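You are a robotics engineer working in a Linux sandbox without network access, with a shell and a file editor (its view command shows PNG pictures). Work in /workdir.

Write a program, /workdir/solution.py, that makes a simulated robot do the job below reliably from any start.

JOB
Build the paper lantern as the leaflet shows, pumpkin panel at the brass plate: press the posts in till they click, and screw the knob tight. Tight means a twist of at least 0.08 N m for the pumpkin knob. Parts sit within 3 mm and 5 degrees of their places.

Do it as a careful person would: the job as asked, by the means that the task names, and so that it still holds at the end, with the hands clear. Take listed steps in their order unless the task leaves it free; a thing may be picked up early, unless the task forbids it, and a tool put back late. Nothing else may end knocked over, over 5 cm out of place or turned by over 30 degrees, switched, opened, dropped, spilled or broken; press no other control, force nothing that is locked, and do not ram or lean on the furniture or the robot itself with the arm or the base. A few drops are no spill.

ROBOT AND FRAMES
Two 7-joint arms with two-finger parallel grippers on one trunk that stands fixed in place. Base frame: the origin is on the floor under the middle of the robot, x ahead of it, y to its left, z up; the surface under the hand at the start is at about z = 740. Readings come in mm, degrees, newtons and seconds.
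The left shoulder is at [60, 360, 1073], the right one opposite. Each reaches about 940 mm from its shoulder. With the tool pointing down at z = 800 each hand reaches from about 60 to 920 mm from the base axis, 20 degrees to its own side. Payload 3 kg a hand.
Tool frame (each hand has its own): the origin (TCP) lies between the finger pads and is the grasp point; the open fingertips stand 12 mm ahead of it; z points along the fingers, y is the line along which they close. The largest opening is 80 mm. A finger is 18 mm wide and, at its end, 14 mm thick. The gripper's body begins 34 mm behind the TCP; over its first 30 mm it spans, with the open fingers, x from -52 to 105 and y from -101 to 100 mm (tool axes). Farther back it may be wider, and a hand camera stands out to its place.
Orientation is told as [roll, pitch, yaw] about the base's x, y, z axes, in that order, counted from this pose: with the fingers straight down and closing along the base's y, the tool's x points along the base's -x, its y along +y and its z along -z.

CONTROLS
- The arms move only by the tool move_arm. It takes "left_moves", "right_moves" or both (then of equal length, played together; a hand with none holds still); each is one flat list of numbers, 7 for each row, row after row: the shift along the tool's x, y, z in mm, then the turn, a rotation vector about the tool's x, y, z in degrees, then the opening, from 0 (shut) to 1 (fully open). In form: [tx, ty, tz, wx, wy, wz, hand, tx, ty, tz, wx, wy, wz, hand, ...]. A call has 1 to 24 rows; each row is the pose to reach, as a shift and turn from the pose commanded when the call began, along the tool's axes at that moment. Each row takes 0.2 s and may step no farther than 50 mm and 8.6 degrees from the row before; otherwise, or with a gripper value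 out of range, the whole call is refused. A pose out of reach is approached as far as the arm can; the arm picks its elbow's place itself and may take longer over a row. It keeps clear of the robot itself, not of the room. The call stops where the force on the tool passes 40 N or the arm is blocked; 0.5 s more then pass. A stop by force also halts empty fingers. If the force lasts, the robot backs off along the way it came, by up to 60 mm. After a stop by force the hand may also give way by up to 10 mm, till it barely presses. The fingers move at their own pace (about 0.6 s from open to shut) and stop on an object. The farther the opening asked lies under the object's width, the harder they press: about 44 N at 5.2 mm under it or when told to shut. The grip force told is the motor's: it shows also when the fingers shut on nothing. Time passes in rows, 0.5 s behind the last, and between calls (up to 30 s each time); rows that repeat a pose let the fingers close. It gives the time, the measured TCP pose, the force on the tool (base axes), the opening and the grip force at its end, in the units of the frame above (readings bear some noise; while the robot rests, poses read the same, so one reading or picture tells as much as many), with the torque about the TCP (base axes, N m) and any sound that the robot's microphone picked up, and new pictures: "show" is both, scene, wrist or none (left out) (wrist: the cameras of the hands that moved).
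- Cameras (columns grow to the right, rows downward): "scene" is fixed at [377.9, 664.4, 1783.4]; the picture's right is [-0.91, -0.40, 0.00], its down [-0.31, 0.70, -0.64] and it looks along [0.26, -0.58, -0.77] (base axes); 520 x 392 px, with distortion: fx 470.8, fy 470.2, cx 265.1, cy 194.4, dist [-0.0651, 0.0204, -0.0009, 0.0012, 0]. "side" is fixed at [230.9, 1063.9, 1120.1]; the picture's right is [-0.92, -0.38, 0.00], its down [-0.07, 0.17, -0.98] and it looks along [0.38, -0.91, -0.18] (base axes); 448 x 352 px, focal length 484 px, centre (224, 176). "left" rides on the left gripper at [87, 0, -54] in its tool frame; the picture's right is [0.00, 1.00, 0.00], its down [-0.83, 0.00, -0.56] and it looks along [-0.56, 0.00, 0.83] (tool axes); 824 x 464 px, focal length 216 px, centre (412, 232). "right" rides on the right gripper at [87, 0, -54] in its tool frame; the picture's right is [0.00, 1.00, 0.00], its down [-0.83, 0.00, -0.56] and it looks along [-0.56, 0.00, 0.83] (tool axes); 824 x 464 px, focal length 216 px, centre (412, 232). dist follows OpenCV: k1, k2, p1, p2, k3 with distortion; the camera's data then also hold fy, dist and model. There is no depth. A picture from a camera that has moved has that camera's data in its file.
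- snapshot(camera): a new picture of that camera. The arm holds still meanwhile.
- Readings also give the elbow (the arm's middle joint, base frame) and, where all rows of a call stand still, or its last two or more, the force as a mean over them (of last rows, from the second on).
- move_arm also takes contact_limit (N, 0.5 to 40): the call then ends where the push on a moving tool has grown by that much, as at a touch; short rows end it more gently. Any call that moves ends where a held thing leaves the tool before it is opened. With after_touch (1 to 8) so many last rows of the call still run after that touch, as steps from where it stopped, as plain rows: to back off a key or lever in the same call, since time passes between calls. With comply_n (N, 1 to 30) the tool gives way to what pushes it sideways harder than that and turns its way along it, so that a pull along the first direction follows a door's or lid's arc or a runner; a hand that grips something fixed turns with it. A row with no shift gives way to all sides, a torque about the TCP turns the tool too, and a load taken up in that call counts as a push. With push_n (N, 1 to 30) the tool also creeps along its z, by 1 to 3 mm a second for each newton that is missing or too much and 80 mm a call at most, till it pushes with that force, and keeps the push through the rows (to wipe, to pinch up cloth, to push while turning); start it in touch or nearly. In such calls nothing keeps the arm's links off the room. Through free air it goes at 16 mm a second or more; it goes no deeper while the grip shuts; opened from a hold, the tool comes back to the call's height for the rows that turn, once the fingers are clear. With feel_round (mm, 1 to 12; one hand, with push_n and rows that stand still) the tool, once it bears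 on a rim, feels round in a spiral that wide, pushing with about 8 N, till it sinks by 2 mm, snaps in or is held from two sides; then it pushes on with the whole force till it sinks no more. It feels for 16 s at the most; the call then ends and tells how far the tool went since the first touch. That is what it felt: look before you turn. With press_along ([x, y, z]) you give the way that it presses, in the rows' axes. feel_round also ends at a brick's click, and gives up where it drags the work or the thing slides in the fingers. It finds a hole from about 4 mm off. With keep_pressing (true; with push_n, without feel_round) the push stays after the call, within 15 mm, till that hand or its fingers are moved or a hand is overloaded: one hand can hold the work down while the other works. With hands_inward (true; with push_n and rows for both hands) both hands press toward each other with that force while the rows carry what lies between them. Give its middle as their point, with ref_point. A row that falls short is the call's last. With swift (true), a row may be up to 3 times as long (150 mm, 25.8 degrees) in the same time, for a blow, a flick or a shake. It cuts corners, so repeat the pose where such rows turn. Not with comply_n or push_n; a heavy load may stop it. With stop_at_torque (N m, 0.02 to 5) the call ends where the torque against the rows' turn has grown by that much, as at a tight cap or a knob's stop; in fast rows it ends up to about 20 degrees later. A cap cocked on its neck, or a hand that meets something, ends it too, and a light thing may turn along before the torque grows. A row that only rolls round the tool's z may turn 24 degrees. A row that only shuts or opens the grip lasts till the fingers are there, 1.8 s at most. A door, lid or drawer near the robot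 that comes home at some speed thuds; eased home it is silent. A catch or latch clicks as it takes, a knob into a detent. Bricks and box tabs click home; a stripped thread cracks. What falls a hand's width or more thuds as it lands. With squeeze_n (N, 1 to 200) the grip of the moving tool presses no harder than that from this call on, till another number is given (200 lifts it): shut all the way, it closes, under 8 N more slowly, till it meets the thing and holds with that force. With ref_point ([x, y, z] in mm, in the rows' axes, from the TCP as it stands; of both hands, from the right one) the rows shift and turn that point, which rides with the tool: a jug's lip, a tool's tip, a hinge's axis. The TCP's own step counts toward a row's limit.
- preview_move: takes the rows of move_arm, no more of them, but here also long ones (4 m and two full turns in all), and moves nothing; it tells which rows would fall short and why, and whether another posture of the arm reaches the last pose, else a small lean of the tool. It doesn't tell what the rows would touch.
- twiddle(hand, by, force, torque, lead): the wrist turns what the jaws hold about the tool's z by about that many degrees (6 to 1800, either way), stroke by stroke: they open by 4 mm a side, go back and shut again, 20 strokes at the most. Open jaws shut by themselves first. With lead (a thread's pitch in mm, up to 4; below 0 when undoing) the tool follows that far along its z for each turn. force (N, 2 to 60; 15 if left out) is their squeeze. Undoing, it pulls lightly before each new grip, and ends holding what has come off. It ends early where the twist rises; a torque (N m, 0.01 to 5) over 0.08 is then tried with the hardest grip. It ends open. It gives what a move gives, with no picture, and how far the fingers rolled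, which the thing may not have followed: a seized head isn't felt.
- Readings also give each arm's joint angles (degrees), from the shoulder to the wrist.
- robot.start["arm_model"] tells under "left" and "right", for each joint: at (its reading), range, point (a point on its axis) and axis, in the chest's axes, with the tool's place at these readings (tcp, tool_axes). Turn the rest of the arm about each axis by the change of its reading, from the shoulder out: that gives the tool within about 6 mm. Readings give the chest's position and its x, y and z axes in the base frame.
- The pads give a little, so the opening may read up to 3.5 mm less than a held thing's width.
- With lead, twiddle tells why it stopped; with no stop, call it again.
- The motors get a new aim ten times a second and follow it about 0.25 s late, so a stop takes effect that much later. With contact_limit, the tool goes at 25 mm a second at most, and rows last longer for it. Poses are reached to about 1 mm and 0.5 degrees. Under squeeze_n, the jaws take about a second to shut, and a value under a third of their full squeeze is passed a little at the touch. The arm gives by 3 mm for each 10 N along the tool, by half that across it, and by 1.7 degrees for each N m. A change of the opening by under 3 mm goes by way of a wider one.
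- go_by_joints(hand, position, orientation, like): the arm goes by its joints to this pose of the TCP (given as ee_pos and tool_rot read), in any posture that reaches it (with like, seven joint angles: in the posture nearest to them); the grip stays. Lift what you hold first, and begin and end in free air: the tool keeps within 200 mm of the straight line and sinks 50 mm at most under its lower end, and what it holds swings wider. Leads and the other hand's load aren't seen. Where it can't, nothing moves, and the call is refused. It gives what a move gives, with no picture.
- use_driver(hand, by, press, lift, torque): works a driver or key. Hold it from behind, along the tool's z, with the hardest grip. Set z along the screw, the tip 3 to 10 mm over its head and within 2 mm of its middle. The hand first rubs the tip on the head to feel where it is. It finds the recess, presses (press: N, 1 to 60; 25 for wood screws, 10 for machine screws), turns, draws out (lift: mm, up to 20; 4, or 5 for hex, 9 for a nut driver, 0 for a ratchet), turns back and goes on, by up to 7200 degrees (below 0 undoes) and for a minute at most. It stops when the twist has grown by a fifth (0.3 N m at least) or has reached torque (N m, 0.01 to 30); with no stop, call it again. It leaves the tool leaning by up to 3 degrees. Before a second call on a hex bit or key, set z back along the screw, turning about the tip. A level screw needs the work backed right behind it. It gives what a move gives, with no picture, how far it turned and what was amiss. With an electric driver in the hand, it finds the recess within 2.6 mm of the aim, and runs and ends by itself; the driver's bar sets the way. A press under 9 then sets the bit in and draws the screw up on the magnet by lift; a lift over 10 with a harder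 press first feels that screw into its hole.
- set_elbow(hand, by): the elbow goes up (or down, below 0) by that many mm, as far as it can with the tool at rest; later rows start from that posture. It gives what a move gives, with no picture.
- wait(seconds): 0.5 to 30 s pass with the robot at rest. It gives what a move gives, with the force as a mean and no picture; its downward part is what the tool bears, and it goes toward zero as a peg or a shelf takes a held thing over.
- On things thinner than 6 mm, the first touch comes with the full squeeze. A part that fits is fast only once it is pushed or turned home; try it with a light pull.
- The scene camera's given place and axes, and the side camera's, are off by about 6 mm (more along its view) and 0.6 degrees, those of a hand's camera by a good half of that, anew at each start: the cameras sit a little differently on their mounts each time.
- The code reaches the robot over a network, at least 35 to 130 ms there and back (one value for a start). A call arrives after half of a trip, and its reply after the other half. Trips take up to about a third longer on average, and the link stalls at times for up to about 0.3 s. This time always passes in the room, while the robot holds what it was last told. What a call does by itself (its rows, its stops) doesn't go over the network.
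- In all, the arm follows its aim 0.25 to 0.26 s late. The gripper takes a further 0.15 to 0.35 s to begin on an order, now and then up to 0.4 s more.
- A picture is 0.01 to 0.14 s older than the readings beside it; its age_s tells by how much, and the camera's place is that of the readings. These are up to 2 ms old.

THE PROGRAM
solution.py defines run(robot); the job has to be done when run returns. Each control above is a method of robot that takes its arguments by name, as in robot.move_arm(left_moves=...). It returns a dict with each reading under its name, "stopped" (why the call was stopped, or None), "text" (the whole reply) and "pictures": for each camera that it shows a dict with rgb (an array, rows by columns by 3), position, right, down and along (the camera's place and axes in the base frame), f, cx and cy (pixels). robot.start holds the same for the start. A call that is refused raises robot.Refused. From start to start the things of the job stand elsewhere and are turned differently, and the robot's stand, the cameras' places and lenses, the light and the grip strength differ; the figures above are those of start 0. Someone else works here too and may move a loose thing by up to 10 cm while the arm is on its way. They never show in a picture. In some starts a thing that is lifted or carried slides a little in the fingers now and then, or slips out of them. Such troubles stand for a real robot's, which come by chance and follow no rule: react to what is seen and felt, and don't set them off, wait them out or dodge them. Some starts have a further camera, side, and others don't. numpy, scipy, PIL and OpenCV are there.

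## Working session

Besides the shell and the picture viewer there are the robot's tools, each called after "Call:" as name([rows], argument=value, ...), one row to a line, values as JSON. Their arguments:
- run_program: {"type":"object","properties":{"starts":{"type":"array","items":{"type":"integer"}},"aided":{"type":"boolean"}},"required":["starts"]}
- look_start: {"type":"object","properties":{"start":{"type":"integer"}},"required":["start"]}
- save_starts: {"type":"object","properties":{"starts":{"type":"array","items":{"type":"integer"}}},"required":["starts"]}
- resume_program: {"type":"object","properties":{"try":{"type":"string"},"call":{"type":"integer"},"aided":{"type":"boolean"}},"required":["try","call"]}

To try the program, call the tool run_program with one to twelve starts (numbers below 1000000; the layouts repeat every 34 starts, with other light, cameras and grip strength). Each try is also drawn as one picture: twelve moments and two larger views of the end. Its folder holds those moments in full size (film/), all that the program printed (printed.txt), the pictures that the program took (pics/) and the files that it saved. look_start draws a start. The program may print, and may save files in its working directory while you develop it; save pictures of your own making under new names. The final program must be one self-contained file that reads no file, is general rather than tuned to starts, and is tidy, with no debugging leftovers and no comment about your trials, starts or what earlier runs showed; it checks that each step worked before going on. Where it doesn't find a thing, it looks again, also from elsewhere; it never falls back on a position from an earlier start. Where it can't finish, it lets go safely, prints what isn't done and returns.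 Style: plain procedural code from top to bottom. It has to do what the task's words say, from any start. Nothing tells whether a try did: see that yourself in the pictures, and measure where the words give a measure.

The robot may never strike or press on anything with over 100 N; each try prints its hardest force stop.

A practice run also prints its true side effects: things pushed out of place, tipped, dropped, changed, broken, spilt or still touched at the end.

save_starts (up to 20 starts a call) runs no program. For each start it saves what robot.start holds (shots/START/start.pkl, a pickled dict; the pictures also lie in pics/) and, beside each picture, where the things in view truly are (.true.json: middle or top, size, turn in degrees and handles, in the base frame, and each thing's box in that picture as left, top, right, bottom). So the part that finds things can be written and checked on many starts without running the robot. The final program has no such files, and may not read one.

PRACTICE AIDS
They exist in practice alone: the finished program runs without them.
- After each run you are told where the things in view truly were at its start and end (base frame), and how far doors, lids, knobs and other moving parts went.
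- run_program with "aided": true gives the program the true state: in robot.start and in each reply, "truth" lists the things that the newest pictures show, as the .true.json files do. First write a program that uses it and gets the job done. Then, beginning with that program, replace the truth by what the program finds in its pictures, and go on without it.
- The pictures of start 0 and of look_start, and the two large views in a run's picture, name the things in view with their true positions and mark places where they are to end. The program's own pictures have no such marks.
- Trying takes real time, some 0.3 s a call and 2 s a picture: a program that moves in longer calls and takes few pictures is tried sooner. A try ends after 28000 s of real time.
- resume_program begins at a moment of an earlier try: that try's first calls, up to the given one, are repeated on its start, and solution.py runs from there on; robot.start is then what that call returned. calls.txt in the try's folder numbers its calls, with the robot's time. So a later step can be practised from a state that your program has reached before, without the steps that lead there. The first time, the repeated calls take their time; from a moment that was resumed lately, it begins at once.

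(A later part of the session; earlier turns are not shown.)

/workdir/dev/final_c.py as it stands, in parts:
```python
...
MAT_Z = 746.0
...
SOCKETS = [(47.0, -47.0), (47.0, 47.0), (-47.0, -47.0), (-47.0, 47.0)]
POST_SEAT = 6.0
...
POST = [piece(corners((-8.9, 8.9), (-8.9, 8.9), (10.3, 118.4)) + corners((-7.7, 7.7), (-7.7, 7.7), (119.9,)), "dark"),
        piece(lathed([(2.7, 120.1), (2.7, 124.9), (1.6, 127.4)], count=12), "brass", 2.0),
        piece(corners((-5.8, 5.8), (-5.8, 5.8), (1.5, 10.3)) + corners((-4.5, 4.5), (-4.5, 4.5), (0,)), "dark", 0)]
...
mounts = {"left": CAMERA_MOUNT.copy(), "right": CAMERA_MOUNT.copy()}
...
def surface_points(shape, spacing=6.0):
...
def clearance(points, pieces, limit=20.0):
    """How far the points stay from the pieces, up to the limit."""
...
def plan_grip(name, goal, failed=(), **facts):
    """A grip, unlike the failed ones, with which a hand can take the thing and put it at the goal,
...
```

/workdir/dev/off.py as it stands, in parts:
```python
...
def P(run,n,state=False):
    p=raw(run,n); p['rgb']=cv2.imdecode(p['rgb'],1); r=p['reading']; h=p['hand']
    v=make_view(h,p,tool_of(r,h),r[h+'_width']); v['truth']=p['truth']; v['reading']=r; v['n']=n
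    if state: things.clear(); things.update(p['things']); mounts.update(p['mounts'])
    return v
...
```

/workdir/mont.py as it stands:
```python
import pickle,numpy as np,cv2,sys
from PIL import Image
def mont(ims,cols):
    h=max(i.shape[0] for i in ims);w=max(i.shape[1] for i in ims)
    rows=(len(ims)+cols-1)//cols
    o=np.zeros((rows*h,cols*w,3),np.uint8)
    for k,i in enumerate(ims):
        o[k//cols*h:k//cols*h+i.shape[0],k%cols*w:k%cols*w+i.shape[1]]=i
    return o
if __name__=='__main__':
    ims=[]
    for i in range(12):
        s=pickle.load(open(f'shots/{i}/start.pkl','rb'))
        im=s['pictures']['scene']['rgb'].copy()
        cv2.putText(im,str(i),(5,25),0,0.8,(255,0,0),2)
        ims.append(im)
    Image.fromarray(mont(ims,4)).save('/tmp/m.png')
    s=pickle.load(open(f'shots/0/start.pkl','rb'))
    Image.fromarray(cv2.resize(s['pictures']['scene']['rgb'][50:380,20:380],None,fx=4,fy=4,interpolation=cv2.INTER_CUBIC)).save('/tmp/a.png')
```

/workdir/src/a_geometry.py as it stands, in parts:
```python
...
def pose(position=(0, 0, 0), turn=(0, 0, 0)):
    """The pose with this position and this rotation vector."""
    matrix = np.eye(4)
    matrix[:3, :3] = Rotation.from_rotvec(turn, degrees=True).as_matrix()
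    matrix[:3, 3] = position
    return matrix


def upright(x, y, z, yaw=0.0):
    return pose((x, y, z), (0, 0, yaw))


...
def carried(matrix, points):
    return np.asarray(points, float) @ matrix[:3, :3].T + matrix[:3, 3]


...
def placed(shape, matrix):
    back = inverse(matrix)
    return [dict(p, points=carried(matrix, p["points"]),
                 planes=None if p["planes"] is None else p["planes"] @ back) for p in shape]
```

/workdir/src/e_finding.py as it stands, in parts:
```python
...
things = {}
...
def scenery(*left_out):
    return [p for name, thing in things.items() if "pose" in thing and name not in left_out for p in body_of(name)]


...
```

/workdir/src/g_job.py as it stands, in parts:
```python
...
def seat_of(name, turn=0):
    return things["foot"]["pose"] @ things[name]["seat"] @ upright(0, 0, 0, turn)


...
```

```bash
cd /workdir; cat dev/x.py | head -40; echo -----; cat dev/z.py | head -30; echo -----; grep -l "pickle.load" dev/e*.py | tail -3; tail -25 dev/e16.py; echo ----; grep -vE "TRUE" runs/034_start5059/log.txt | sed -n 18,40p | cut -c1-170; sed -n '/^def hand_over/,/^def put_down/p;/^def put_down/,/^# ---/p' src/g_job.py src/f_planning.py
```

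```text
from off import *
for s,n in ((0,58),(5,66),(8,80),(8,85),(7,85),(1,85),(6,70),(4,58)):
    v=P((15,s),n,True); g=v['rgb'].mean(2); M=mounts[v['hand']]
    col=g[:,385:440]; d=np.abs(np.diff(gaussian_filter1d(col,1,axis=0),axis=0)); prof=np.median(np.abs(np.diff(g[:,150:670],axis=0)),axis=1)
    r=380+prof[380:].argmax()+.5
    dirn=M[:3,:3]@np.array([0,(r-v['centre'][1])/v['f'],1]); t=(-34-M[2,3])/dirn[2]
    print(s,n,v['hand'],r,prof[380:].max().round(),M[:3,3].round(1),'x at z=-34:',(M[0,3]+t*dirn[0]).round(1), v['f'])
V=[]
for s in (1,4,6,7,8):
    import re
    for l in open(f'/workdir/runs/015_start{s}/printed.txt'):
        m=re.match(r'\d+s c\d+ p(\d+) (held|measure) (\w+ panel)',l)
        if m: V.append((s,int(m[1]),m[3],m[2]))
print(len(V))
import random; random.seed(1)
IT=[]
for s,n,name,k in random.sample([x for x in V if x[3]=='held'],14):
    v=P((15,s),n,True); t=things[name]; M=v['tool']@t['held']; v['tool0']=v['tool']; v['tool']=v['tool']@mounts[v['hand']]@inverse(CAMERA_MOUNT); IT.append((v,M,t['shape'][0]['colour']))
mounts.update(left=CAMERA_MOUNT.copy(),right=CAMERA_MOUNT.copy())
def items(x):
    return [(v,placed([piece(corners((-x['t'],x['t']),(-41.2,41.2),(3,108.1))+corners((-x['t'],x['t']),(-37.3,37.3),(0,)),c)],M@pose((x[f'x{i}'],x[f'y{i}'],0),(0,x[f'r{i}'],x[f's{i}']))),[]) for i,(v,M,c) in enumerate(IT)]
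x0=dict(t=1.5)
for i in range(len(IT)): x0.update({f'x{i}':0,f'y{i}':0,f'r{i}':0,f's{i}':0})
fitdims(items,x0,list(x0),reaches=(3,2))
-----
import pickle,sys,numpy as np,cv2
sys.path.insert(0,'/workdir')
from mont import mont
from PIL import Image
def zoom(im,x0,y0,x1,y1,sc,gamma=0.6,tick=10):
    c=(255*(im[y0:y1,x0:x1]/255.)**gamma).astype(np.uint8)
    c=cv2.resize(c,None,fx=sc,fy=sc,interpolation=cv2.INTER_CUBIC)
    for x in range((x0+tick-1)//tick*tick,x1,tick):
        X=int((x-x0+.5)*sc); cv2.line(c,(X,0),(X,6),(255,0,0)); cv2.putText(c,str(x),(X-10,18),0,0.35,(255,0,0))
    for y in range((y0+tick-1)//tick*tick,y1,tick):
        Y=int((y-y0+.5)*sc); cv2.line(c,(0,Y),(6,Y),(255,0,0)); cv2.putText(c,str(y),(8,Y+3),0,0.35,(255,0,0))
    return c
if __name__=='__main__':
    L=lambda n:pickle.load(open(f'runs/003_start0/{n}.pkl','rb'))['rgb']
    Image.fromarray(mont([zoom(L('foot2'),295,135,550,310,3.5),zoom(L('post2'),370,165,570,305,4.4),zoom(L('roof1'),310,90,540,300,3),zoom(L('panel1'),340,200,540,315,4.4)],2)).save('/tmp/a.png')
-----

_lift0 = lift
def lift(name, hand):
    before = float(reading(hand, "width")), float(reading(hand, "finger_force"))
    ok = _lift0(name, hand)
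    note("lifted", name, ok, before, float(reading(hand, "width")), float(reading(hand, "finger_force")), reading(hand, "ft_force"), tool_pose(hand), link["reply"]["stopped"])
    if not ok: look(hand)
    return ok
----
63s c50 p14 found acorn panel <844.8 -175.3 746.0|0.0 -0.0 -0.0>
63s c50 p14 candidate leaf panel <845.4 294.8 746.0|0.0 -0.1 -0.1> 0.96 [0.93 0.96]
63s c50 p14 candidate leaf panel <879.8 363.2 746.0|0.0 0.0 2.9> 0.15 [0.15 0.57]
63s c50 p14 found leaf panel <845.4 294.8 746.0|0.0 -0.1 -0.1>
63s c50 p14 candidate bat panel <845.4 -304.8 746.0|0.0 -0.1 0.6> 0.93 [0.86 0.93]
63s c50 p14 candidate bat panel <846.1 -305.4 746.0|0.0 -0.3 0.5> 0.89 [0.90 0.93]
63s c50 p14 candidate bat panel <846.0 -305.5 746.0|0.0 -0.2 0.5> 0.89 [0.90 0.90]
63s c50 p14 candidate bat panel <869.2 -335.1 746.0|0.0 -0.0 -2.6> 0.15 [0.05 0.64]
63s c50 p14 found bat panel <845.4 -304.8 746.0|0.0 -0.1 0.6>
63s c50 p14 candidate pumpkin panel <845.2 94.1 746.0|0.0 0.0 0.4> 0.24 [0.32 0.64]
63s c50 p14 candidate pumpkin panel <845.2 164.7 746.0|0.0 -0.1 -0.1> 0.97 [0.86 0.89]
63s c50 p14 candidate pumpkin panel <845.2 164.6 746.0|0.0 -0.1 -0.1> 0.96 [0.86 0.89]
63s c50 p14 candidate pumpkin panel <840.4 235.2 746.0|0.0 0.0 5.1> 0.21 [0.24 0.58]
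63s c50 p14 candidate pumpkin panel <845.5 164.5 746.0|0.0 -0.2 -0.2> 0.96 [0.90 0.93]
63s c50 p14 found pumpkin panel <845.5 164.5 746.0|0.0 -0.2 -0.2>
63s c50 p14 candidate roof <723.3 -365.0 746.3|0.1 0.2 34.1> 0.94 [0.98 0.98]
63s c50 p14 found roof <723.3 -365.0 746.3|0.1 0.2 34.1>
63s c50 p14 candidate post 1 <832.0 -66.0 748.0|-0.0 0.0 -0.2> 0.15 [0.11 0.44]
63s c50 p14 candidate post 1 <680.1 351.2 748.0|0.0 -0.0 -0.3> 0.18 [0.06 0.15]
63s c50 p14 candidate post 1 <690.3 148.6 748.0|0.0 0.1 0.2> 0.91 [0.91 1.00]
63s c50 p14 candidate post 1 <690.2 210.5 748.0|-0.0 0.1 -0.8> 0.89 [0.93 0.96]
63s c50 p14 candidate post 1 <690.3 148.5 748.0|-0.0 0.1 0.2> 0.91 [0.91 1.00]
63s c50 p14 candidate post 1 <690.7 334.9 748.0|0.0 0.0 -0.9> 0.87 [0.88 0.93]
def hand_over(name):
    """One hand takes a toppled part by its side and holds it out to the other, which takes it by
    its top. Returns the plan of the hand that had it last."""
    thing = things[name]
    first = pick(name, None, **thing["side_grip"])
    if first is None:
        raise Stuck(f"no hand can take the {name} as it lies")
    giver = first["hand"]
    offer = things["mat"]["pose"] @ pointing_down(-100, 0, 230, 90 * MIRROR[giver], 45)
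    if not (lift(name, giver) and carry(name, giver, offer @ thing["held"])):
        return first
    note("OFFER", name, tool_pose(giver), reading(giver, "joint angles"), reading(giver, "elbow"))
    held = thing["held"]
    thing.update(pose=tool_pose(giver) @ held, spread=(0.3, 4, 4, 3, 0.2, 0.3),
                 leans=[inverse(held) @ pose(turn=(0, swing, 0)) @ held for swing in (-12, -6, 6, 12)])
    things["giver"] = part(gripper_shape(thing["width"]), pose=tool_pose(giver))
    second = pick(name, seat_of(name), hands=(OTHER[giver],))
    del things["giver"]
    if second is None:
        raise Stuck(f"the {name} can't be handed over")
    note("TAKEN", name, reading(OTHER[giver], "ft_force"), reading(OTHER[giver], "joint angles"), reading(OTHER[giver], "elbow"))
    thing["taken_from"] = thing["first_pose"]
    set_opening(giver, thing["opening"])
    move(giver, aims[giver] @ pose((0, 0, -90)), step=15)
    return second


def put_down(name, hand, where):
def put_down(name, hand, where):
    """Lowers the held thing at this pose until it bears, and lets go. False if it is lost on the way."""
    if not carry(name, hand, shifted(where, z=25)):
        return False
    measure_held(name, hand)
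    move(hand, shifted(where, z=22) @ inverse(things[name]["held"]))
    move(hand, shifted(where, z=-10) @ inverse(things[name]["held"]), step=2, contact_limit=3)
    let_go(name, hand)
    return True


def park(name, spot):
    """Moves a loose thing to a free place on the mat."""
    for goal in parking_spots(name, spot):
        plan = pick(name, goal, tilts=(0, 4, -4, 8, -8, 12, -12, 20, -20, 30, -30))
        if plan is not None:
            hand = plan["hand"]
            if not (lift(name, hand) and put_down(name, hand, goal @ upright(0, 0, 0, plan["turn"]))):
                recover(name, hand)
            elif not measure(name, look(hand)):
                find(name)
            return
    raise Stuck(f"the {name} is out of the hands' reach")


# ---------------------------------------------------------------- the leaflet's steps
```

```bash
cd /workdir; nproc; grep -nE "lowered|measure post|sits" runs/034_start5059/log.txt | cut -c1-110 | head -24; cat > dev/t30.py <<'E'
from off import *
import time, multiprocessing as mp
def note(*a): pass
def load(run,n):
    p=pickle.load(open(f'/workdir/runs/{run}/p{n}.pkl','rb')); things.clear(); things.update(p['things']); mounts.update(p['mounts'])
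def trial(a):
    n,name,seed=a
    load('034_start5059',n); rng=np.random.default_rng(seed); t=things[name]; t['hand']=None
    src,dst=t['first_pose'][:2,3],seat_of(name)[:2,3]
    pts=surface_points(POST,4)
    while True:
        xy=src+(dst-src)*rng.uniform(0,1)**2+rng.normal(0,20,2); yaw=rng.uniform(0,360)
        W=upright(*xy,MAT_Z+8.9,yaw)@pose(turn=(90,0,0))@upright(0,0,rng.uniform(0,25),0)
        if clearance(carried(W,pts),scenery(name))>0.3: break
    t['pose']=W
    a=plan_grip(name,None,**t['side_grip']) is not None
    b=a or plan_grip(name,None,**dict(t['side_grip'],slides=[(-7,r) for r in (30,45,55,65)])) is not None
    c=b or plan_grip(name,None,**dict(t['side_grip'],opening=23,tilts=(90,),asides=(0,2,-2),slides=[(x,r) for x in (-7,-13) for r in range(-35,70,10)])) is not None
    return a,b,c
if __name__=='__main__':
    for n,name in eval(sys.argv[1]):
        t=time.time()
        with mp.Pool(4) as P: R=np.array(P.map(trial,[(n,name,s) for s in range(80)]))
        print(n,name,R.mean(0),round(time.time()-t))
E
```

```text
2
96:126s c70 p19 measure post 1 <690.2 148.4 748.0|-0.0 0.1 0.2> 1.00 0.98
97:128s c72 p20 measure post 1 <690.5 148.4 748.0|-0.0 0.1 0.2> 1.00 0.95
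98:130s c74 p21 measure post 1 <690.4 148.6 748.0|-0.0 0.1 0.3> 0.97 0.98
107:148s c84 p23 lowered post 1 0.18 <0.1 -0.5 -0.2|-0.1 0.1 -0.2> [-3.3  2.9 11.8] [ 0.12  0.22 -0.03] heard:
110:154s c89 p24 sits post 1 <0.7 -0.4 -0.0|-0.1 0.1 -0.2> 0.96
112:156s c92 p25 measure post 2 <690.5 210.4 748.0|-0.1 0.1 0.1> 1.00 0.94
113:158s c94 p26 measure post 2 <690.5 210.3 748.0|-0.1 0.2 0.1> 0.97 0.93
114:161s c96 p27 measure post 2 <690.2 210.5 748.0|-0.1 0.2 0.8> 1.00 0.96
123:176s c106 p29 lowered post 2 -0.07 <-0.7 -0.1 0.1|-0.0 0.2 -0.1> [-4.7  2.9 14.1] [0.04 0.23 0.01] heard: 
126:182s c111 p30 sits post 2 <0.7 0.5 -0.0|0.0 0.1 0.2> 1.00
128:185s c114 p31 measure post 3 <690.4 272.6 748.0|-0.1 0.1 0.2> 1.00 0.96
129:186s c116 p32 measure post 3 <690.5 272.6 748.0|-0.1 0.1 0.0> 0.94 0.95
130:189s c118 p33 measure post 3 <690.3 272.6 748.0|-0.1 0.1 0.2> 1.00 0.98
139:205s c127 p35 lowered post 3 0.21 <0.2 -0.3 -0.2|-0.1 0.1 0.0> [-1.   0.8  0.2] [ 0.03 -0.02  0.03] heard:
142:211s c132 p36 sits post 3 <0.0 -0.1 0.1|-0.0 0.1 -0.0> 0.90
145:214s c135 p37 measure post 4 <690.7 334.6 748.0|-0.1 0.1 0.2> 0.97 0.98
146:216s c137 p38 measure post 4 <690.4 334.7 748.0|-0.0 0.1 0.1> 0.97 0.97
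147:219s c139 p39 measure post 4 <690.3 334.5 748.0|-0.1 0.1 0.3> 0.96 0.98
156:234s c149 p41 lowered post 4 0.19 <-0.5 0.1 -0.2|0.0 0.2 -0.1> [-5.2  2.4 14.1] [ 0.06  0.22 -0.01] heard:
161:240s c154 p42 sits post 4 <0.0 0.2 0.3|-0.0 0.1 0.1> 0.96
176:273s c175 p49 lowered tea light 0.75 <0.5 0.9 -0.7|-0.0 -0.2 0.2> [ 0.  -0.1  0. ] [-0.01  0.01 -0.01] 
179:277s c179 p50 sits tea light <0.0 1.0 -0.5|-0.0 -0.0 -0.0> 0.86
191:306s c197 p55 lowered acorn panel 0.20 <0.5 0.2 -0.3|-0.0 0.0 -0.0> [ 0.3 -0.3  0.5] [-0.01 -0.05 -0.01] 
194:312s c202 p56 sits acorn panel <-0.0 0.0 0.0|-0.0 -0.0 -0.0> 0.87
```

```bash
cd /workdir; sed -i 's/mp.Pool(4)/mp.Pool(2)/' dev/t30.py; timeout 560 python dev/t30.py "[(20,'post 1'),(26,'post 2'),(38,'post 4')]"
```

```text
plan post 1 left -90 [ 617.18  134.11  761.9    -5.91  -13.79 -203.2 ] 0 9.00 [-0.  7. 60.]
plan post 1 left -90 [ 622.34  115.74  761.9    -0.     -0.   -160.18] 0 9.00 [-0.  7. 45.]
plan post 1 left -90 [ 621.63  134.95  761.9   -14.57  -26.23 -209.05] 0 9.00 [-0.  7. 90.]
plan post 1 left -90 [787.21 143.8  761.9    0.     0.    35.98] 0 2.00 [-0.  7. 90.]
plan post 1 left -90 [ 650.58  109.53  761.9    14.3    -4.54 -107.63] 0 2.00 [-0.  7. 45.]
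plan post 1 left -90 [650.48 101.41 761.9   14.79  -2.47 -99.5 ] 0 4.00 [-0.  7. 60.]
plan post 1 right -90 [639.66 135.43 761.9   10.79  10.42 133.98] 0 2.00 [-0.  7. 45.]
plan post 1 left -90 [755.23 132.82 761.9    0.    -0.   -20.21] 0 9.00 [-0.  7. 45.]
plan post 1 left -90 [ 628.56   94.37  761.9    -0.     -0.   -165.26] 0 9.00 [-0.  7. 60.]
plan post 1 left -90 [ 619.62  148.91  761.9    -5.16  -14.08 -200.14] 0 9.00 [-0.  7. 45.]
plan post 1 left -90 [ 743.49  -73.73  761.9   -14.49    3.89 -105.02] 0 2.00 [-0.  7. 15.]
plan post 1 right -90 [618.35 139.6  761.9  -17.14 -24.62 145.15] 0 9.00 [-0.  7. 60.]
plan post 1 right -90 [586.39 226.78 761.9  -10.63 -10.59 134.89] 0 9.00 [-0.  7. 90.]
plan post 1 right -90 [811.94  15.29 761.9    7.24 -13.14  28.85] 0 4.00 [-0.  7. 15.]
plan post 1 left -90 [ 585.82  144.03  761.9    -0.      0.   -193.37] 0 9.00 [-0.  7. 45.]
plan post 1 right -90 [611.09 194.9  761.9  -18.04 -23.97 143.03] 0 9.00 [-0.  7. 60.]
plan post 1 left -90 [829.1   57.93 761.9    2.14 -14.85   8.2 ] 0 9.00 [-0.  7. 30.]
plan post 1 left -90 [ 624.64  122.66  761.9    -0.     -0.   -162.99] 0 9.00 [-0.  7. 45.]
plan post 1 left -90 [782.   155.77 761.9    0.     0.    31.98] 0 4.00 [-0.  7. 80.]
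plan post 1 left -90 [742.79 122.46 761.9    0.    -0.   -34.46] 0 9.00 [-0.  7. 30.]
plan post 1 left -90 [ 628.31  129.46  761.9     7.89  -12.75 -148.25] 0 9.00 [-0.  7. 45.]
plan post 1 left -90 [ 622.14  150.06  761.9    -6.09  -13.71 -203.94] 0 9.00 [-0.  7. 45.]
plan post 1 left -90 [ 607.24  135.69  761.9    -0.     -0.   -169.99] 0 9.00 [-0.  7. 45.]
plan post 1 left -90 [ 595.5   172.51  761.9    -0.      0.   -206.03] 0 9.00 [-0.  7. 45.]
plan post 1 right -90 [830.93 -23.74 761.9    3.22 -14.65  12.38] 0 4.00 [-0.  7. 30.]
plan post 1 left -90 [764.75 122.12 761.9   -6.71 -13.42 -26.56] 0 9.00 [-0.  7. 45.]
plan post 1 left -90 [ 637.49   93.78  761.9    -0.     -0.   -167.66] 0 9.00 [-0.  7. 75.]
plan post 1 left -90 [752.77 141.35 761.9   -2.79  14.74  10.73] 0 9.00 [-0.  7. 45.]
plan post 1 left -90 [737.28 139.54 761.9   11.73  -9.35  51.45] 0 4.00 [-0.  7. 15.]
plan post 1 left -90 [ 598.88  123.4   761.9     8.3   -12.49 -146.39] 0 9.00 [-0.  7. 45.]
plan post 1 left -90 [752.64 131.88 761.9    0.     0.     0.52] 0 9.00 [-0.  7. 45.]
plan post 1 left -90 [754.23 158.1  761.9    0.     0.    10.21] 0 9.00 [-0.  7. 45.]
plan post 1 right -90 [578.62 239.49 761.9   -0.     0.   132.77] 0 4.00 [ -0.   7. 110.]
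plan post 1 left -90 [764.8  129.1  761.9   -6.45 -13.54 -25.46] 0 9.00 [-0.  7. 45.]
plan post 1 left -90 [812.33  91.21 761.9   -2.52 -14.79  -9.68] 0 4.00 [ -0.   7. 100.]
plan post 1 left -90 [818.61  27.48 761.9   -0.14 -15.    -0.52] 0 9.00 [-0.  7. 30.]
plan post 1 left -90 [744.66 122.19 761.9    0.    -0.   -23.47] 0 9.00 [-0.  7. 30.]
plan post 1 left -90 [ 634.52  111.15  761.9    -1.28  -14.95 -184.9 ] 0 9.00 [-0.  7. 60.]
plan post 1 left -90 [805.77 102.78 761.9   -1.98 -14.87  -7.59] 0 4.00 [-0.  7. 60.]
plan post 1 left -90 [812.23  95.62 761.9   -1.1  -14.96  -4.21] 0 9.00 [-0.  7. 90.]
plan post 1 left -90 [749.67 164.3  761.9   -6.64  13.45  26.26] 0 4.00 [-0.  7. 30.]
plan post 1 left -90 [754.58 127.12 761.9    0.     0.     1.53] 0 9.00 [-0.  7. 45.]
plan post 1 left -90 [651.8   94.61 761.9    0.    -0.   -89.63] 0 2.00 [-0.  7. 90.]
plan post 1 left -90 [812.03 100.18 761.9   -0.37 -15.    -1.42] 0 4.00 [-0.  7. 90.]
plan post 1 left -90 [ 620.63  125.25  761.9     8.21  -12.55 -146.82] 0 9.00 [-0.  7. 45.]
plan post 1 left -90 [ 613.64  147.    761.9    -0.      0.   -185.72] 0 9.00 [-0.  7. 45.]
plan post 1 left -90 [755.8  120.13 761.9   12.26  -8.64  54.85] 0 9.00 [-0.  7. 30.]
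plan post 1 left -90 [808.28 -14.93 761.9   -0.59 -14.99  -2.25] 0 9.00 [-0.  7. 15.]
plan post 1 left -90 [754.13 119.89 761.9    0.    -0.   -30.06] 0 9.00 [-0.  7. 30.]
plan post 1 left -90 [773.52 124.   761.9    0.    -0.   -16.05] 0 9.00 [-0.  7. 45.]
plan post 1 right -90 [ 791.07 -110.56  761.9   -14.33   -4.42  -72.85] 0 9.00 [-0.  7. 45.]
plan post 1 left -90 [ 636.93  107.68  761.9    -2.38  -14.81 -189.14] 0 9.00 [-0.  7. 90.]
plan post 1 left -90 [770.04 124.42 761.9    0.    -0.   -19.18] 0 9.00 [-0.  7. 30.]
plan post 1 left -90 [738.38 140.9  761.9   13.23  -7.07  61.9 ] 0 4.00 [-0.  7. 60.]
plan post 1 left -90 [ 603.38  143.69  761.9    -0.     -0.   -168.48] 0 9.00 [-0.  7. 45.]
plan post 1 right -90 [643.18 162.34 761.9   14.35   4.36 106.91] 0 2.00 [-0.  7. 45.]
plan post 1 left -90 [754.18 119.62 761.9    0.    -0.    -3.46] 0 9.00 [-0.  7. 45.]
plan post 1 left -90 [740.2  121.4  761.9    0.    -0.   -17.51] 0 9.00 [-0.  7. 15.]
plan post 1 left -90 [ 635.02  122.38  761.9     9.08  -11.94 -142.77] 0 9.00 [-0.  7. 45.]
plan post 1 left -90 [ 614.89  166.09  761.9    -0.      0.   -190.39] 0 9.00 [-0.  7. 45.]
20 post 1 [0.61 0.74 0.75] 12
plan post 2 left -90 [ 633.59   85.45  761.9    -0.     -0.   -166.17] 0 9.00 [ -0.   7. 110.]
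plan post 2 left -90 [755.93 167.26 761.9   11.65  -9.44  50.98] 0 9.00 [-0.  7. 30.]
plan post 2 left -90 [739.09 178.3  761.9   17.62 -24.28  35.98] 0 2.00 [-0.  7. 30.]
plan post 2 left -90 [739.53 155.78 761.9   13.83  -5.81  67.2 ] 0 4.00 [-0.  7. 15.]
plan post 2 left -90 [ 607.64  151.81  761.9    -0.     -0.   -166.12] 0 9.00 [-0.  7. 45.]
plan post 2 left -90 [ 619.79  211.13  761.9    -5.16  -14.08 -200.14] 0 9.00 [-0.  7. 45.]
plan post 2 right -90 [618.66 205.89 761.9  -17.14 -24.62 145.15] 0 9.00 [-0.  7. 60.]
plan post 2 left -90 [738.98 156.01 761.9   14.41  -4.17  73.87] 0 4.00 [-0.  7. 45.]
plan post 2 left -90 [749.31 157.76 761.9  -10.85 -10.36 -46.34] 0 4.00 [-0.  7. 45.]
plan post 2 left -90 [ 586.25  213.72  761.9    -0.      0.   -193.37] 0 9.00 [-0.  7. 45.]
plan post 2 left -90 [749.27 177.78 761.9   16.85 -24.82  34.17] 0 2.00 [-0.  7. 15.]
plan post 2 left -90 [755.45 115.12 761.9    0.    -0.    -6.68] 0 4.00 [-0.  7. 15.]
plan post 2 left -90 [ 624.92  187.93  761.9    -0.     -0.   -162.99] 0 9.00 [-0.  7. 45.]
plan post 2 left -90 [755.36 177.23 761.9   -8.49 -12.37 -34.46] 0 9.00 [-0.  7. 45.]
plan post 2 left -90 [ 628.47  191.51  761.9     7.89  -12.75 -148.25] 0 9.00 [-0.  7. 45.]
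plan post 2 left -90 [ 622.4   214.98  761.9    -6.09  -13.71 -203.94] 0 9.00 [-0.  7. 45.]
plan post 2 left -90 [767.97 163.03 761.9   12.59  -8.15  57.09] 0 2.00 [-0.  7. 15.]
plan post 2 left -90 [762.13 243.99 761.9    0.     0.     0.61] 0 4.00 [-0.  7. 45.]
plan post 2 left -90 [756.64 145.03 761.9  -11.41  -9.74 -49.52] 0 4.00 [-0.  7. 15.]
plan post 2 left -90 [832.09  66.95 761.9    3.22 -14.65  12.38] 0 9.00 [-0.  7. 30.]
plan post 2 left -90 [ 631.59  103.52  761.9    -0.     -0.   -177.36] 0 9.00 [-0.  7. 90.]
plan post 2 left -90 [750.01 145.9  761.9    0.    -0.   -20.44] 0 9.00 [-0.  7. 45.]
plan post 2 left -90 [751.85 162.05 761.9   -3.53  14.58  13.63] 0 9.00 [-0.  7. 45.]
plan post 2 left -90 [ 620.51  166.84  761.9    13.24   -7.06 -118.07] 0 9.00 [-0.  7. 60.]
plan post 2 left -90 [804.07 117.13 761.9   14.92  -1.54  84.1 ] 0 4.00 [-0.  7. 15.]
plan post 2 left -90 [738.85 196.29 761.9   14.53  -3.73  75.62] 0 2.00 [-0.  7. 60.]
plan post 2 left -90 [747.83 196.56 761.9   -4.39  14.34  17.01] 0 9.00 [-0.  7. 30.]
26 post 2 [0.56 0.65 0.65] 11
plan post 4 left -90 [ 629.38  310.88  761.9    -0.     -0.   -134.45] 0 9.00 [-0.  7. 45.]
plan post 4 left -90 [ 634.17  259.3   761.9    -0.     -0.   -136.21] 0 9.00 [-0.  7. 45.]
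plan post 4 left -90 [645.09 105.37 761.9   -0.    -0.   -99.29] 0 4.00 [-0.  7. 75.]
plan post 4 left -90 [750.83 234.1  761.9   10.57 -10.64  44.82] 0 9.00 [-0.  7. 15.]
plan post 4 left -90 [ 628.36  140.39  761.9    -0.     -0.   -163.06] 0 9.00 [-0.  7. 45.]
plan post 4 left -90 [ 597.84  263.    761.9    -0.     -0.   -166.12] 0 9.00 [-0.  7. 45.]
plan post 4 left -90 [ 620.04  248.14  761.9    -0.     -0.   -164.57] 0 9.00 [-0.  7. 45.]
plan post 4 left -90 [ 641.91  265.4   761.9   -14.65    3.24 -102.48] 0 4.00 [-0.  7. 60.]
plan post 4 left -90 [ 566.86   95.02  761.9    -0.      0.   -200.58] 0 9.00 [-0.  7. 75.]
plan post 4 left -90 [761.13 355.02 761.9    0.     0.    26.26] 0 9.00 [-0.  7. 45.]
plan post 4 left -90 [ 625.28  279.89  761.9    -0.     -0.   -124.43] 0 9.00 [-0.  7. 45.]
plan post 4 left -90 [ 636.81  163.27  761.9    -0.     -0.   -126.19] 0 9.00 [-0.  7. 45.]
plan post 4 left -90 [ 624.81  191.04  761.9    -0.      0.   -196.99] 0 9.00 [-0.  7. 45.]
plan post 4 left -90 [640.67 336.92 761.9   -0.     0.    97.85] 0 4.00 [-0.  7. 60.]
plan post 4 right -90 [634.68 185.06 761.9   -0.     0.   126.68] 0 9.00 [-0.  7. 45.]
plan post 4 left -90 [740.03 276.4  761.9   13.54  -6.45  64.54] 0 4.00 [-0.  7. 60.]
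plan post 4 left -90 [ 617.8   204.54  761.9    -0.      0.   -198.95] 0 9.00 [-0.  7. 45.]
plan post 4 left -90 [ 628.7   315.91  761.9    -0.     -0.   -148.25] 0 9.00 [-0.  7. 45.]
plan post 4 left -90 [ 619.86  143.79  761.9    -0.      0.   -206.02] 0 9.00 [-0.  7. 45.]
plan post 4 left -90 [ 620.75  227.63  761.9    -0.     -0.   -157.79] 0 9.00 [-0.  7. 45.]
plan post 4 left -90 [761.32 367.03 761.9    0.     0.     0.61] 0 9.00 [-0.  7. 45.]
plan post 4 left -90 [751.14 189.19 761.9  -11.41  -9.74 -49.52] 0 9.00 [-0.  7. 60.]
plan post 4 left -90 [ 631.95  218.06  761.9    -0.     -0.   -128.38] 0 9.00 [-0.  7. 60.]
plan post 4 left -90 [ 613.64  183.21  761.9    -0.      0.   -191.28] 0 9.00 [-0.  7. 45.]
plan post 4 left -90 [743.52 329.96 761.9   11.75  -9.32  51.57] 0 9.00 [-0.  7. 45.]
plan post 4 left -90 [ 619.59  275.85  761.9    -0.     -0.   -156.01] 0 9.00 [-0.  7. 45.]
plan post 4 right -90 [629.51 136.41 761.9   -0.     0.   134.73] 0 9.00 [-0.  7. 45.]
plan post 4 left -90 [742.42 227.68 761.9  -12.74  -7.92 -58.13] 0 9.00 [-0.  7. 60.]
plan post 4 left -90 [634.91 406.84 761.9   -0.     0.   105.91] 0 9.00 [-0.  7. 45.]
plan post 4 left -90 [ 630.02  191.2   761.9    -0.      0.   -190.19] 0 9.00 [-0.  7. 45.]
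plan post 4 left -90 [738.4  408.63 761.9    0.     0.    63.18] 0 9.00 [-0.  7. 45.]
plan post 4 left -90 [738.05 243.12 761.9    0.    -0.   -79.67] 0 2.00 [ -0.   7. 110.]
plan post 4 left -90 [759.36 309.77 761.9    0.    -0.   -25.46] 0 9.00 [-0.  7. 45.]
plan post 4 right -90 [629.96 194.5  761.9   -0.     0.   100.73] 0 9.00 [-0.  7. 45.]
plan post 4 left -90 [ 611.6   197.71  761.9    -0.      0.   -185.02] 0 9.00 [-0.  7. 45.]
plan post 4 left -90 [719.44 412.21 761.9    0.     0.    74.52] 0 9.00 [-0.  7. 45.]
plan post 4 left -90 [748.78 304.44 761.9    0.     0.    35.31] 0 9.00 [-0.  7. 45.]
plan post 4 left -90 [643.42 270.3  761.9   -0.    -0.   -90.81] 0 2.00 [-0.  7. 45.]
plan post 4 left -90 [ 642.38  236.87  761.9   -13.67    6.18 -114.32] 0 4.00 [-0.  7. 60.]
plan post 4 left -90 [738.89 218.87 761.9  -13.94  -5.53 -68.38] 0 4.00 [-0.  7. 75.]
plan post 4 left -90 [746.05 277.55 761.9  -10.85 -10.36 -46.34] 0 9.00 [-0.  7. 45.]
plan post 4 left -90 [ 563.8   308.26  761.9    -0.      0.   -193.37] 0 9.00 [-0.  7. 45.]
plan post 4 left -90 [761.4  254.01 761.9    6.69 -13.42  26.49] 0 9.00 [-0.  7. 45.]
plan post 4 left -90 [ 635.46  169.77  761.9    -0.     -0.   -109.74] 0 9.00 [ -0.   7. 100.]
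plan post 4 left -90 [ 631.92  154.9   761.9    -0.     -0.   -128.06] 0 9.00 [-0.  7. 60.]
plan post 4 left -90 [701.16 408.38 761.9    0.     0.    61.84] 0 9.00 [-0.  7. 45.]
plan post 4 left -90 [ 623.26  324.72  761.9    -0.     -0.   -174.56] 0 9.00 [-0.  7. 45.]
plan post 4 left -90 [ 612.63  123.09  761.9    -0.     -0.   -168.35] 0 9.00 [-0.  7. 45.]
plan post 4 left -90 [ 639.64  205.83  761.9    -0.     -0.   -116.51] 0 4.00 [-0.  7. 60.]
plan post 4 left -90 [761.58 326.63 761.9    8.04 -12.67  32.4 ] 0 9.00 [-0.  7. 45.]
plan post 4 left -90 [ 631.49  244.2   761.9    -0.     -0.   -159.81] 0 9.00 [-0.  7. 45.]
plan post 4 left -90 [ 618.21  188.39  761.9    -0.     -0.   -112.77] 0 9.00 [-0.  7. 45.]
plan post 4 left -90 [755.25 249.97 761.9    0.    -0.   -14.97] 0 9.00 [-0.  7. 45.]
plan post 4 left -90 [753.09 316.29 761.9   10.77 -10.44  45.87] 0 9.00 [-0.  7. 45.]
plan post 4 left -90 [ 640.81  188.69  761.9    -0.     -0.   -102.52] 0 4.00 [ -0.   7. 110.]
plan post 4 right -90 [625.96 187.32 761.9   -0.     0.   148.35] 0 9.00 [-0.  7. 45.]
plan post 4 left -90 [776.09 348.98 761.9    0.     0.    14.87] 0 9.00 [-0.  7. 45.]
plan post 4 left -90 [ 599.18  309.76  761.9    -0.     -0.   -146.39] 0 9.00 [-0.  7. 45.]
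plan post 4 left -90 [ 633.41  163.71  761.9    -0.      0.   -209.09] 0 9.00 [-0.  7. 45.]
plan post 4 left -90 [ 608.61  121.3   761.9    -0.     -0.   -166.1 ] 0 9.00 [-0.  7. 45.]
plan post 4 left -90 [751.3  341.25 761.9    0.     0.    10.21] 0 9.00 [-0.  7. 45.]
plan post 4 left -90 [758.42 215.18 761.9    9.55 -11.57  39.54] 0 9.00 [-0.  7. 30.]
plan post 4 left -90 [728.1  410.8  761.9    0.     0.    65.73] 0 9.00 [-0.  7. 45.]
38 post 4 [0.71 0.79 0.79] 5
```

```bash
cd /workdir; grep -n "def note" dev/off.py; cat > dev/t30.py <<'E'
from off import *
import off, time, multiprocessing as mp
off.note=lambda *a:None
def load(run,n):
    p=pickle.load(open(f'/workdir/runs/{run}/p{n}.pkl','rb')); things.clear(); things.update(p['things']); mounts.update(p['mounts'])
def trial(a):
    n,name,seed=a
    load('034_start5059',n); rng=np.random.default_rng(seed); t=things[name]; t['hand']=None
    src,dst=t['first_pose'][:2,3],seat_of(name)[:2,3]
    pts=surface_points(POST,4)
    while True:
        xy=src+(dst-src)*rng.uniform(0,1)**2+rng.normal(0,20,2); yaw=rng.uniform(0,360)
        W=upright(*xy,MAT_Z+8.9,yaw)@pose(turn=(90,0,0))@upright(0,0,rng.uniform(0,25),0)
        if clearance(carried(W,pts),scenery(name))>0.3: break
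    t['pose']=W
    side=lambda: plan_grip(name,None,**t['side_grip']) is not None
    end=lambda: plan_grip(name,None,**dict(t['side_grip'],slides=[(-7,r) for r in (30,45,55,65)])) is not None
    a=side(); b=a or end(); c=a; d=b
    k=int(name[-1])
    for j in range(k+1,5):
        o=things.pop(f'post {j}'); things['foot']['shape']=things['foot']['shape']+placed(POST,upright(*SOCKETS[j-2],POST_SEAT))
        c=c or side(); d=d or c or end()
    return a,b,c,d,*carried(W,[(0,0,60)])[0][:2],yaw
if __name__=='__main__':
    for n,name in eval(sys.argv[1]):
        t=time.time()
        with mp.Pool(2) as P: R=np.array(P.map(trial,[(n,name,s) for s in range(150)]))
        print(n,name,'side, +end, +defer, both',R.mean(0)[:4],round(time.time()-t)); print(R[R[:,3]==0][:8,4:].round().tolist())
E
timeout 560 python dev/t30.py "[(20,'post 1'),(26,'post 2'),(32,'post 3'),(38,'post 4')]" | grep -v "^plan"
```

```text
70:def note(*a): print(*[_f(x) for x in a])
20 post 1 side, +end, +defer, both [0.59 0.68 0.79 0.87] 18
[[621.0, 221.0, 220.0], [607.0, 242.0, 234.0], [656.0, 166.0, 188.0], [637.0, 268.0, 199.0], [808.0, 72.0, 174.0], [853.0, 67.0, 137.0], [722.0, 171.0, 173.0], [846.0, -62.0, 42.0]]
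26 post 2 side, +end, +defer, both [0.52 0.58 0.65 0.73] 22
[[762.0, 189.0, 196.0], [609.0, 272.0, 210.0], [752.0, 214.0, 179.0], [630.0, 218.0, 224.0], [722.0, 208.0, 184.0], [744.0, 206.0, 192.0], [608.0, 268.0, 225.0], [610.0, 275.0, 217.0]]
32 post 3 side, +end, +defer, both [0.74 0.83 0.77 0.85] 9
[[609.0, 333.0, 210.0], [647.0, 44.0, 351.0], [601.0, 233.0, 224.0], [606.0, 247.0, 235.0], [619.0, 273.0, 225.0], [608.0, 334.0, 217.0], [607.0, 366.0, 234.0], [600.0, 269.0, 246.0]]
38 post 4 side, +end, +defer, both [0.75 0.8  0.75 0.8 ] 6
[[604.0, 307.0, 247.0], [619.0, 278.0, 241.0], [609.0, 396.0, 210.0], [605.0, 340.0, 250.0], [617.0, 330.0, 228.0], [606.0, 314.0, 235.0], [619.0, 340.0, 225.0], [637.0, 68.0, 326.0]]
```

```bash
cd /workdir; python - <<'E'
s=open('dev/t30.py').read()
s=s.replace("slides=[(-7,r) for r in (30,45,55,65)]","tilts=(90,-90,75,-75,105,-105,60,-60,120,-120),slides=[(x,r) for x in (-7,7) for r in (0,15,-15,30,-30,45,55,65)]")
open('dev/t30.py','w').write(s)
E
timeout 570 python dev/t30.py "[(20,'post 1'),(26,'post 2'),(32,'post 3'),(38,'post 4')]" | grep -v "^plan"
```

```text
20 post 1 side, +end, +defer, both [0.59 0.77 0.79 0.93] 45
[[656.0, 166.0, 188.0], [808.0, 72.0, 174.0], [853.0, 67.0, 137.0], [722.0, 171.0, 173.0], [846.0, -62.0, 42.0], [742.0, 98.0, 89.0], [722.0, 153.0, 168.0], [745.0, 186.0, 182.0]]
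26 post 2 side, +end, +defer, both [0.52 0.73 0.65 0.87] 48
[[762.0, 189.0, 196.0], [752.0, 214.0, 179.0], [722.0, 208.0, 184.0], [825.0, 75.0, 47.0], [854.0, 75.0, 88.0], [719.0, 200.0, 183.0], [760.0, 197.0, 182.0], [722.0, 102.0, 264.0]]
32 post 3 side, +end, +defer, both [0.74 0.95 0.77 0.96] 14
[[647.0, 44.0, 351.0], [655.0, 205.0, 356.0], [728.0, 164.0, 7.0], [731.0, 210.0, 182.0], [643.0, 71.0, 338.0], [795.0, 103.0, 80.0]]
38 post 4 side, +end, +defer, both [0.75 0.97 0.75 0.97] 6
[[637.0, 68.0, 326.0], [646.0, 26.0, 352.0], [728.0, 233.0, 7.0], [731.0, 283.0, 182.0], [725.0, 176.0, 174.0]]
```

```bash
cd /workdir; sed -n '/^def fit(/,$p' src/g_job.py; grep -n "park" src/*.py; sed -n '/^def parking_spots/,/^# ---/p' src/f_planning.py | head -20; cat dev/e15.py | head -50
```

```text
def fit(name):
    """Fetches the part and fits it to the lantern."""
    thing = things[name]
    for _ in range(9):
        plan = pick(name, seat_of(name))
        if plan is None and name in LOOSE:
            park(name, things["foot"]["pose"])
            continue
        plan = plan or pick(name, seat_of(name), **thing["top_grip"]) or hand_over(name)
        hand, link["sounds"] = plan["hand"], ""
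        if name == "knob":
            plan["turn"] = wrist_middle(hand, seat_of(name)) + STROKE / 2 - yaw_of(seat_of(name) @ plan["grip"] @ DOWN)
        if not (lift(name, hand) and bring_home(name, plan) and (name != "knob" or screw_tight(hand))):
            recover(name, hand)
            continue
        let_go(name, hand)
        if sits(name, hand):
            things["foot"]["shape"] = things["foot"]["shape"] + placed(things.pop(name)["shape"], thing["seat"])
            if name == "roof":
                things["foot"]["spread"] = (5, 5, 1, 0, 0, 5)
            return
    raise Stuck(f"the {name} can't be fitted")


def clear_hands():
    """Puts back whatever a hand still holds, and takes both hands away."""
    for name, thing in things.items():
        if thing["hand"]:
            put_down(name, thing["hand"], thing["taken_from"])
    for hand in SHOULDERS:
        if openings[hand] == 0:
            set_opening(hand, 50)
            raise_hand(hand, 45)
        rest(hand)


def run(robot):
    link.update(robot=robot, reply=robot.start)
    things.clear()
    for hand in SHOULDERS:
        take_aim(hand)
        openings[hand] = 80
    to_do = list(kit())
    try:
        survey()
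        while to_do:
            if to_do[0] == "foot":
                set_foot()
            else:
                fit(to_do[0])
            to_do.pop(0)
        print("The lantern is built.")
    except (Stuck, robot.Refused) as reason:
        print(f"Stopped: {reason}. Not done: {', '.join(to_do)}.")
    clear_hands()
src/f_planning.py:113:def parking_spots(name, spot):
src/g_job.py:169:def park(name, spot):
src/g_job.py:171:    for goal in parking_spots(name, spot):
src/g_job.py:198:                park(name, spot)
src/g_job.py:371:            park(name, things["foot"]["pose"])
def parking_spots(name, spot):
    """Free places on the mat for a loose thing, the roomiest first."""
    others = [p["points"][:, :2] for p in scenery(name, "leaflet")]
    border = 90 if name == "roof" else 30

    def merit(where):
        room = min(np.linalg.norm(np.clip(where[:2, 3], p.min(axis=0), p.max(axis=0)) - where[:2, 3]) for p in others)
        return min(room, border + 60) + 0.3 * min(apart(where, spot), 180) - 0.05 * apart(where, things[name]["pose"])

    return sorted((where for where in mat_spots(border, 15.0) if not in_the_way(name, where, spot)
                   and spare_reach("right", where @ pointing_down(0, 0, 20)) > 10), key=merit, reverse=True)[:3]

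_sets = [(5, 0.4), (12, 0.5), (30, 0.8)]
_count = {"n": int(_rng.integers(3))}
def scoop_test(name, plan):
    hand = plan["hand"]; sq, step = _sets[_count["n"] % 3]; _count["n"] += 1
    ws = [set_opening(hand, 0, squeeze_n=sq)]; look(hand); fs = [reading(hand, "ft_force")[2]]
    for rise, k in ((4, 1), (4, 1), (8, 1), (12, 2), (24, 3), (58, 6)):
        raise_hand(hand, rise, step=step * k); ws.append(float(reading(hand, "width"))); fs.append(reading(hand, "ft_force")[2])
        if rise == 12: look(hand)
        if ws[-1] < 0.5: break
    w = set_opening(hand, 0, squeeze_n=60); look(hand)
    note("SCOOP", plan["scoop"], sq, step, w, ws, fs)
    return w > 1.2
def run(robot):
    robot = _Robot(robot)
    link.update(robot=robot, reply=robot.start)
    for hand in SHOULDERS: take_aim(hand); openings[hand] = 80
    survey()
    for name in ["acorn panel", "leaf panel", "bat panel", "pumpkin panel"]:
        try:
            plan = pick(name, None); hand = plan["hand"]; lift(name, hand)
            p = things[name]["taken_from"]
            carry(name, hand, upright(p[0, 3] - _rng.uniform(10, 40), p[1, 3] + _rng.uniform(-30, 30), MAT_Z + 160, _rng.uniform(60, 120) * (1 if plan["yaw"] * 0 == 0 else 1) + yaw_of(p) - 90))
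            set_opening(hand, 14); recover(name, hand)
            for attempt in range(4):
                t = things[name]
                plan = plan_grip(name, None, **t["top_grip"]) or plan_grip(name, None, **t["side_grip"])
                note("LIES", name, t["pose"][2, :3], plan and plan["scoop"])
                if plan is None or abs(plan["scoop"]) < 40: break
                if not approach(name, plan): raise_hand(plan["hand"], 45); continue
                ok = scoop_test(name, plan); set_opening(plan["hand"], 25); raise_hand(plan["hand"], 30)
                if ok or not measure(name, look(plan["hand"])): find(name)
        except Stuck as e: note("STUCK", name, str(e))
    print("; ".join(e for e in _dev.get("events", []) if "SCOOP" in e)[:600])
```

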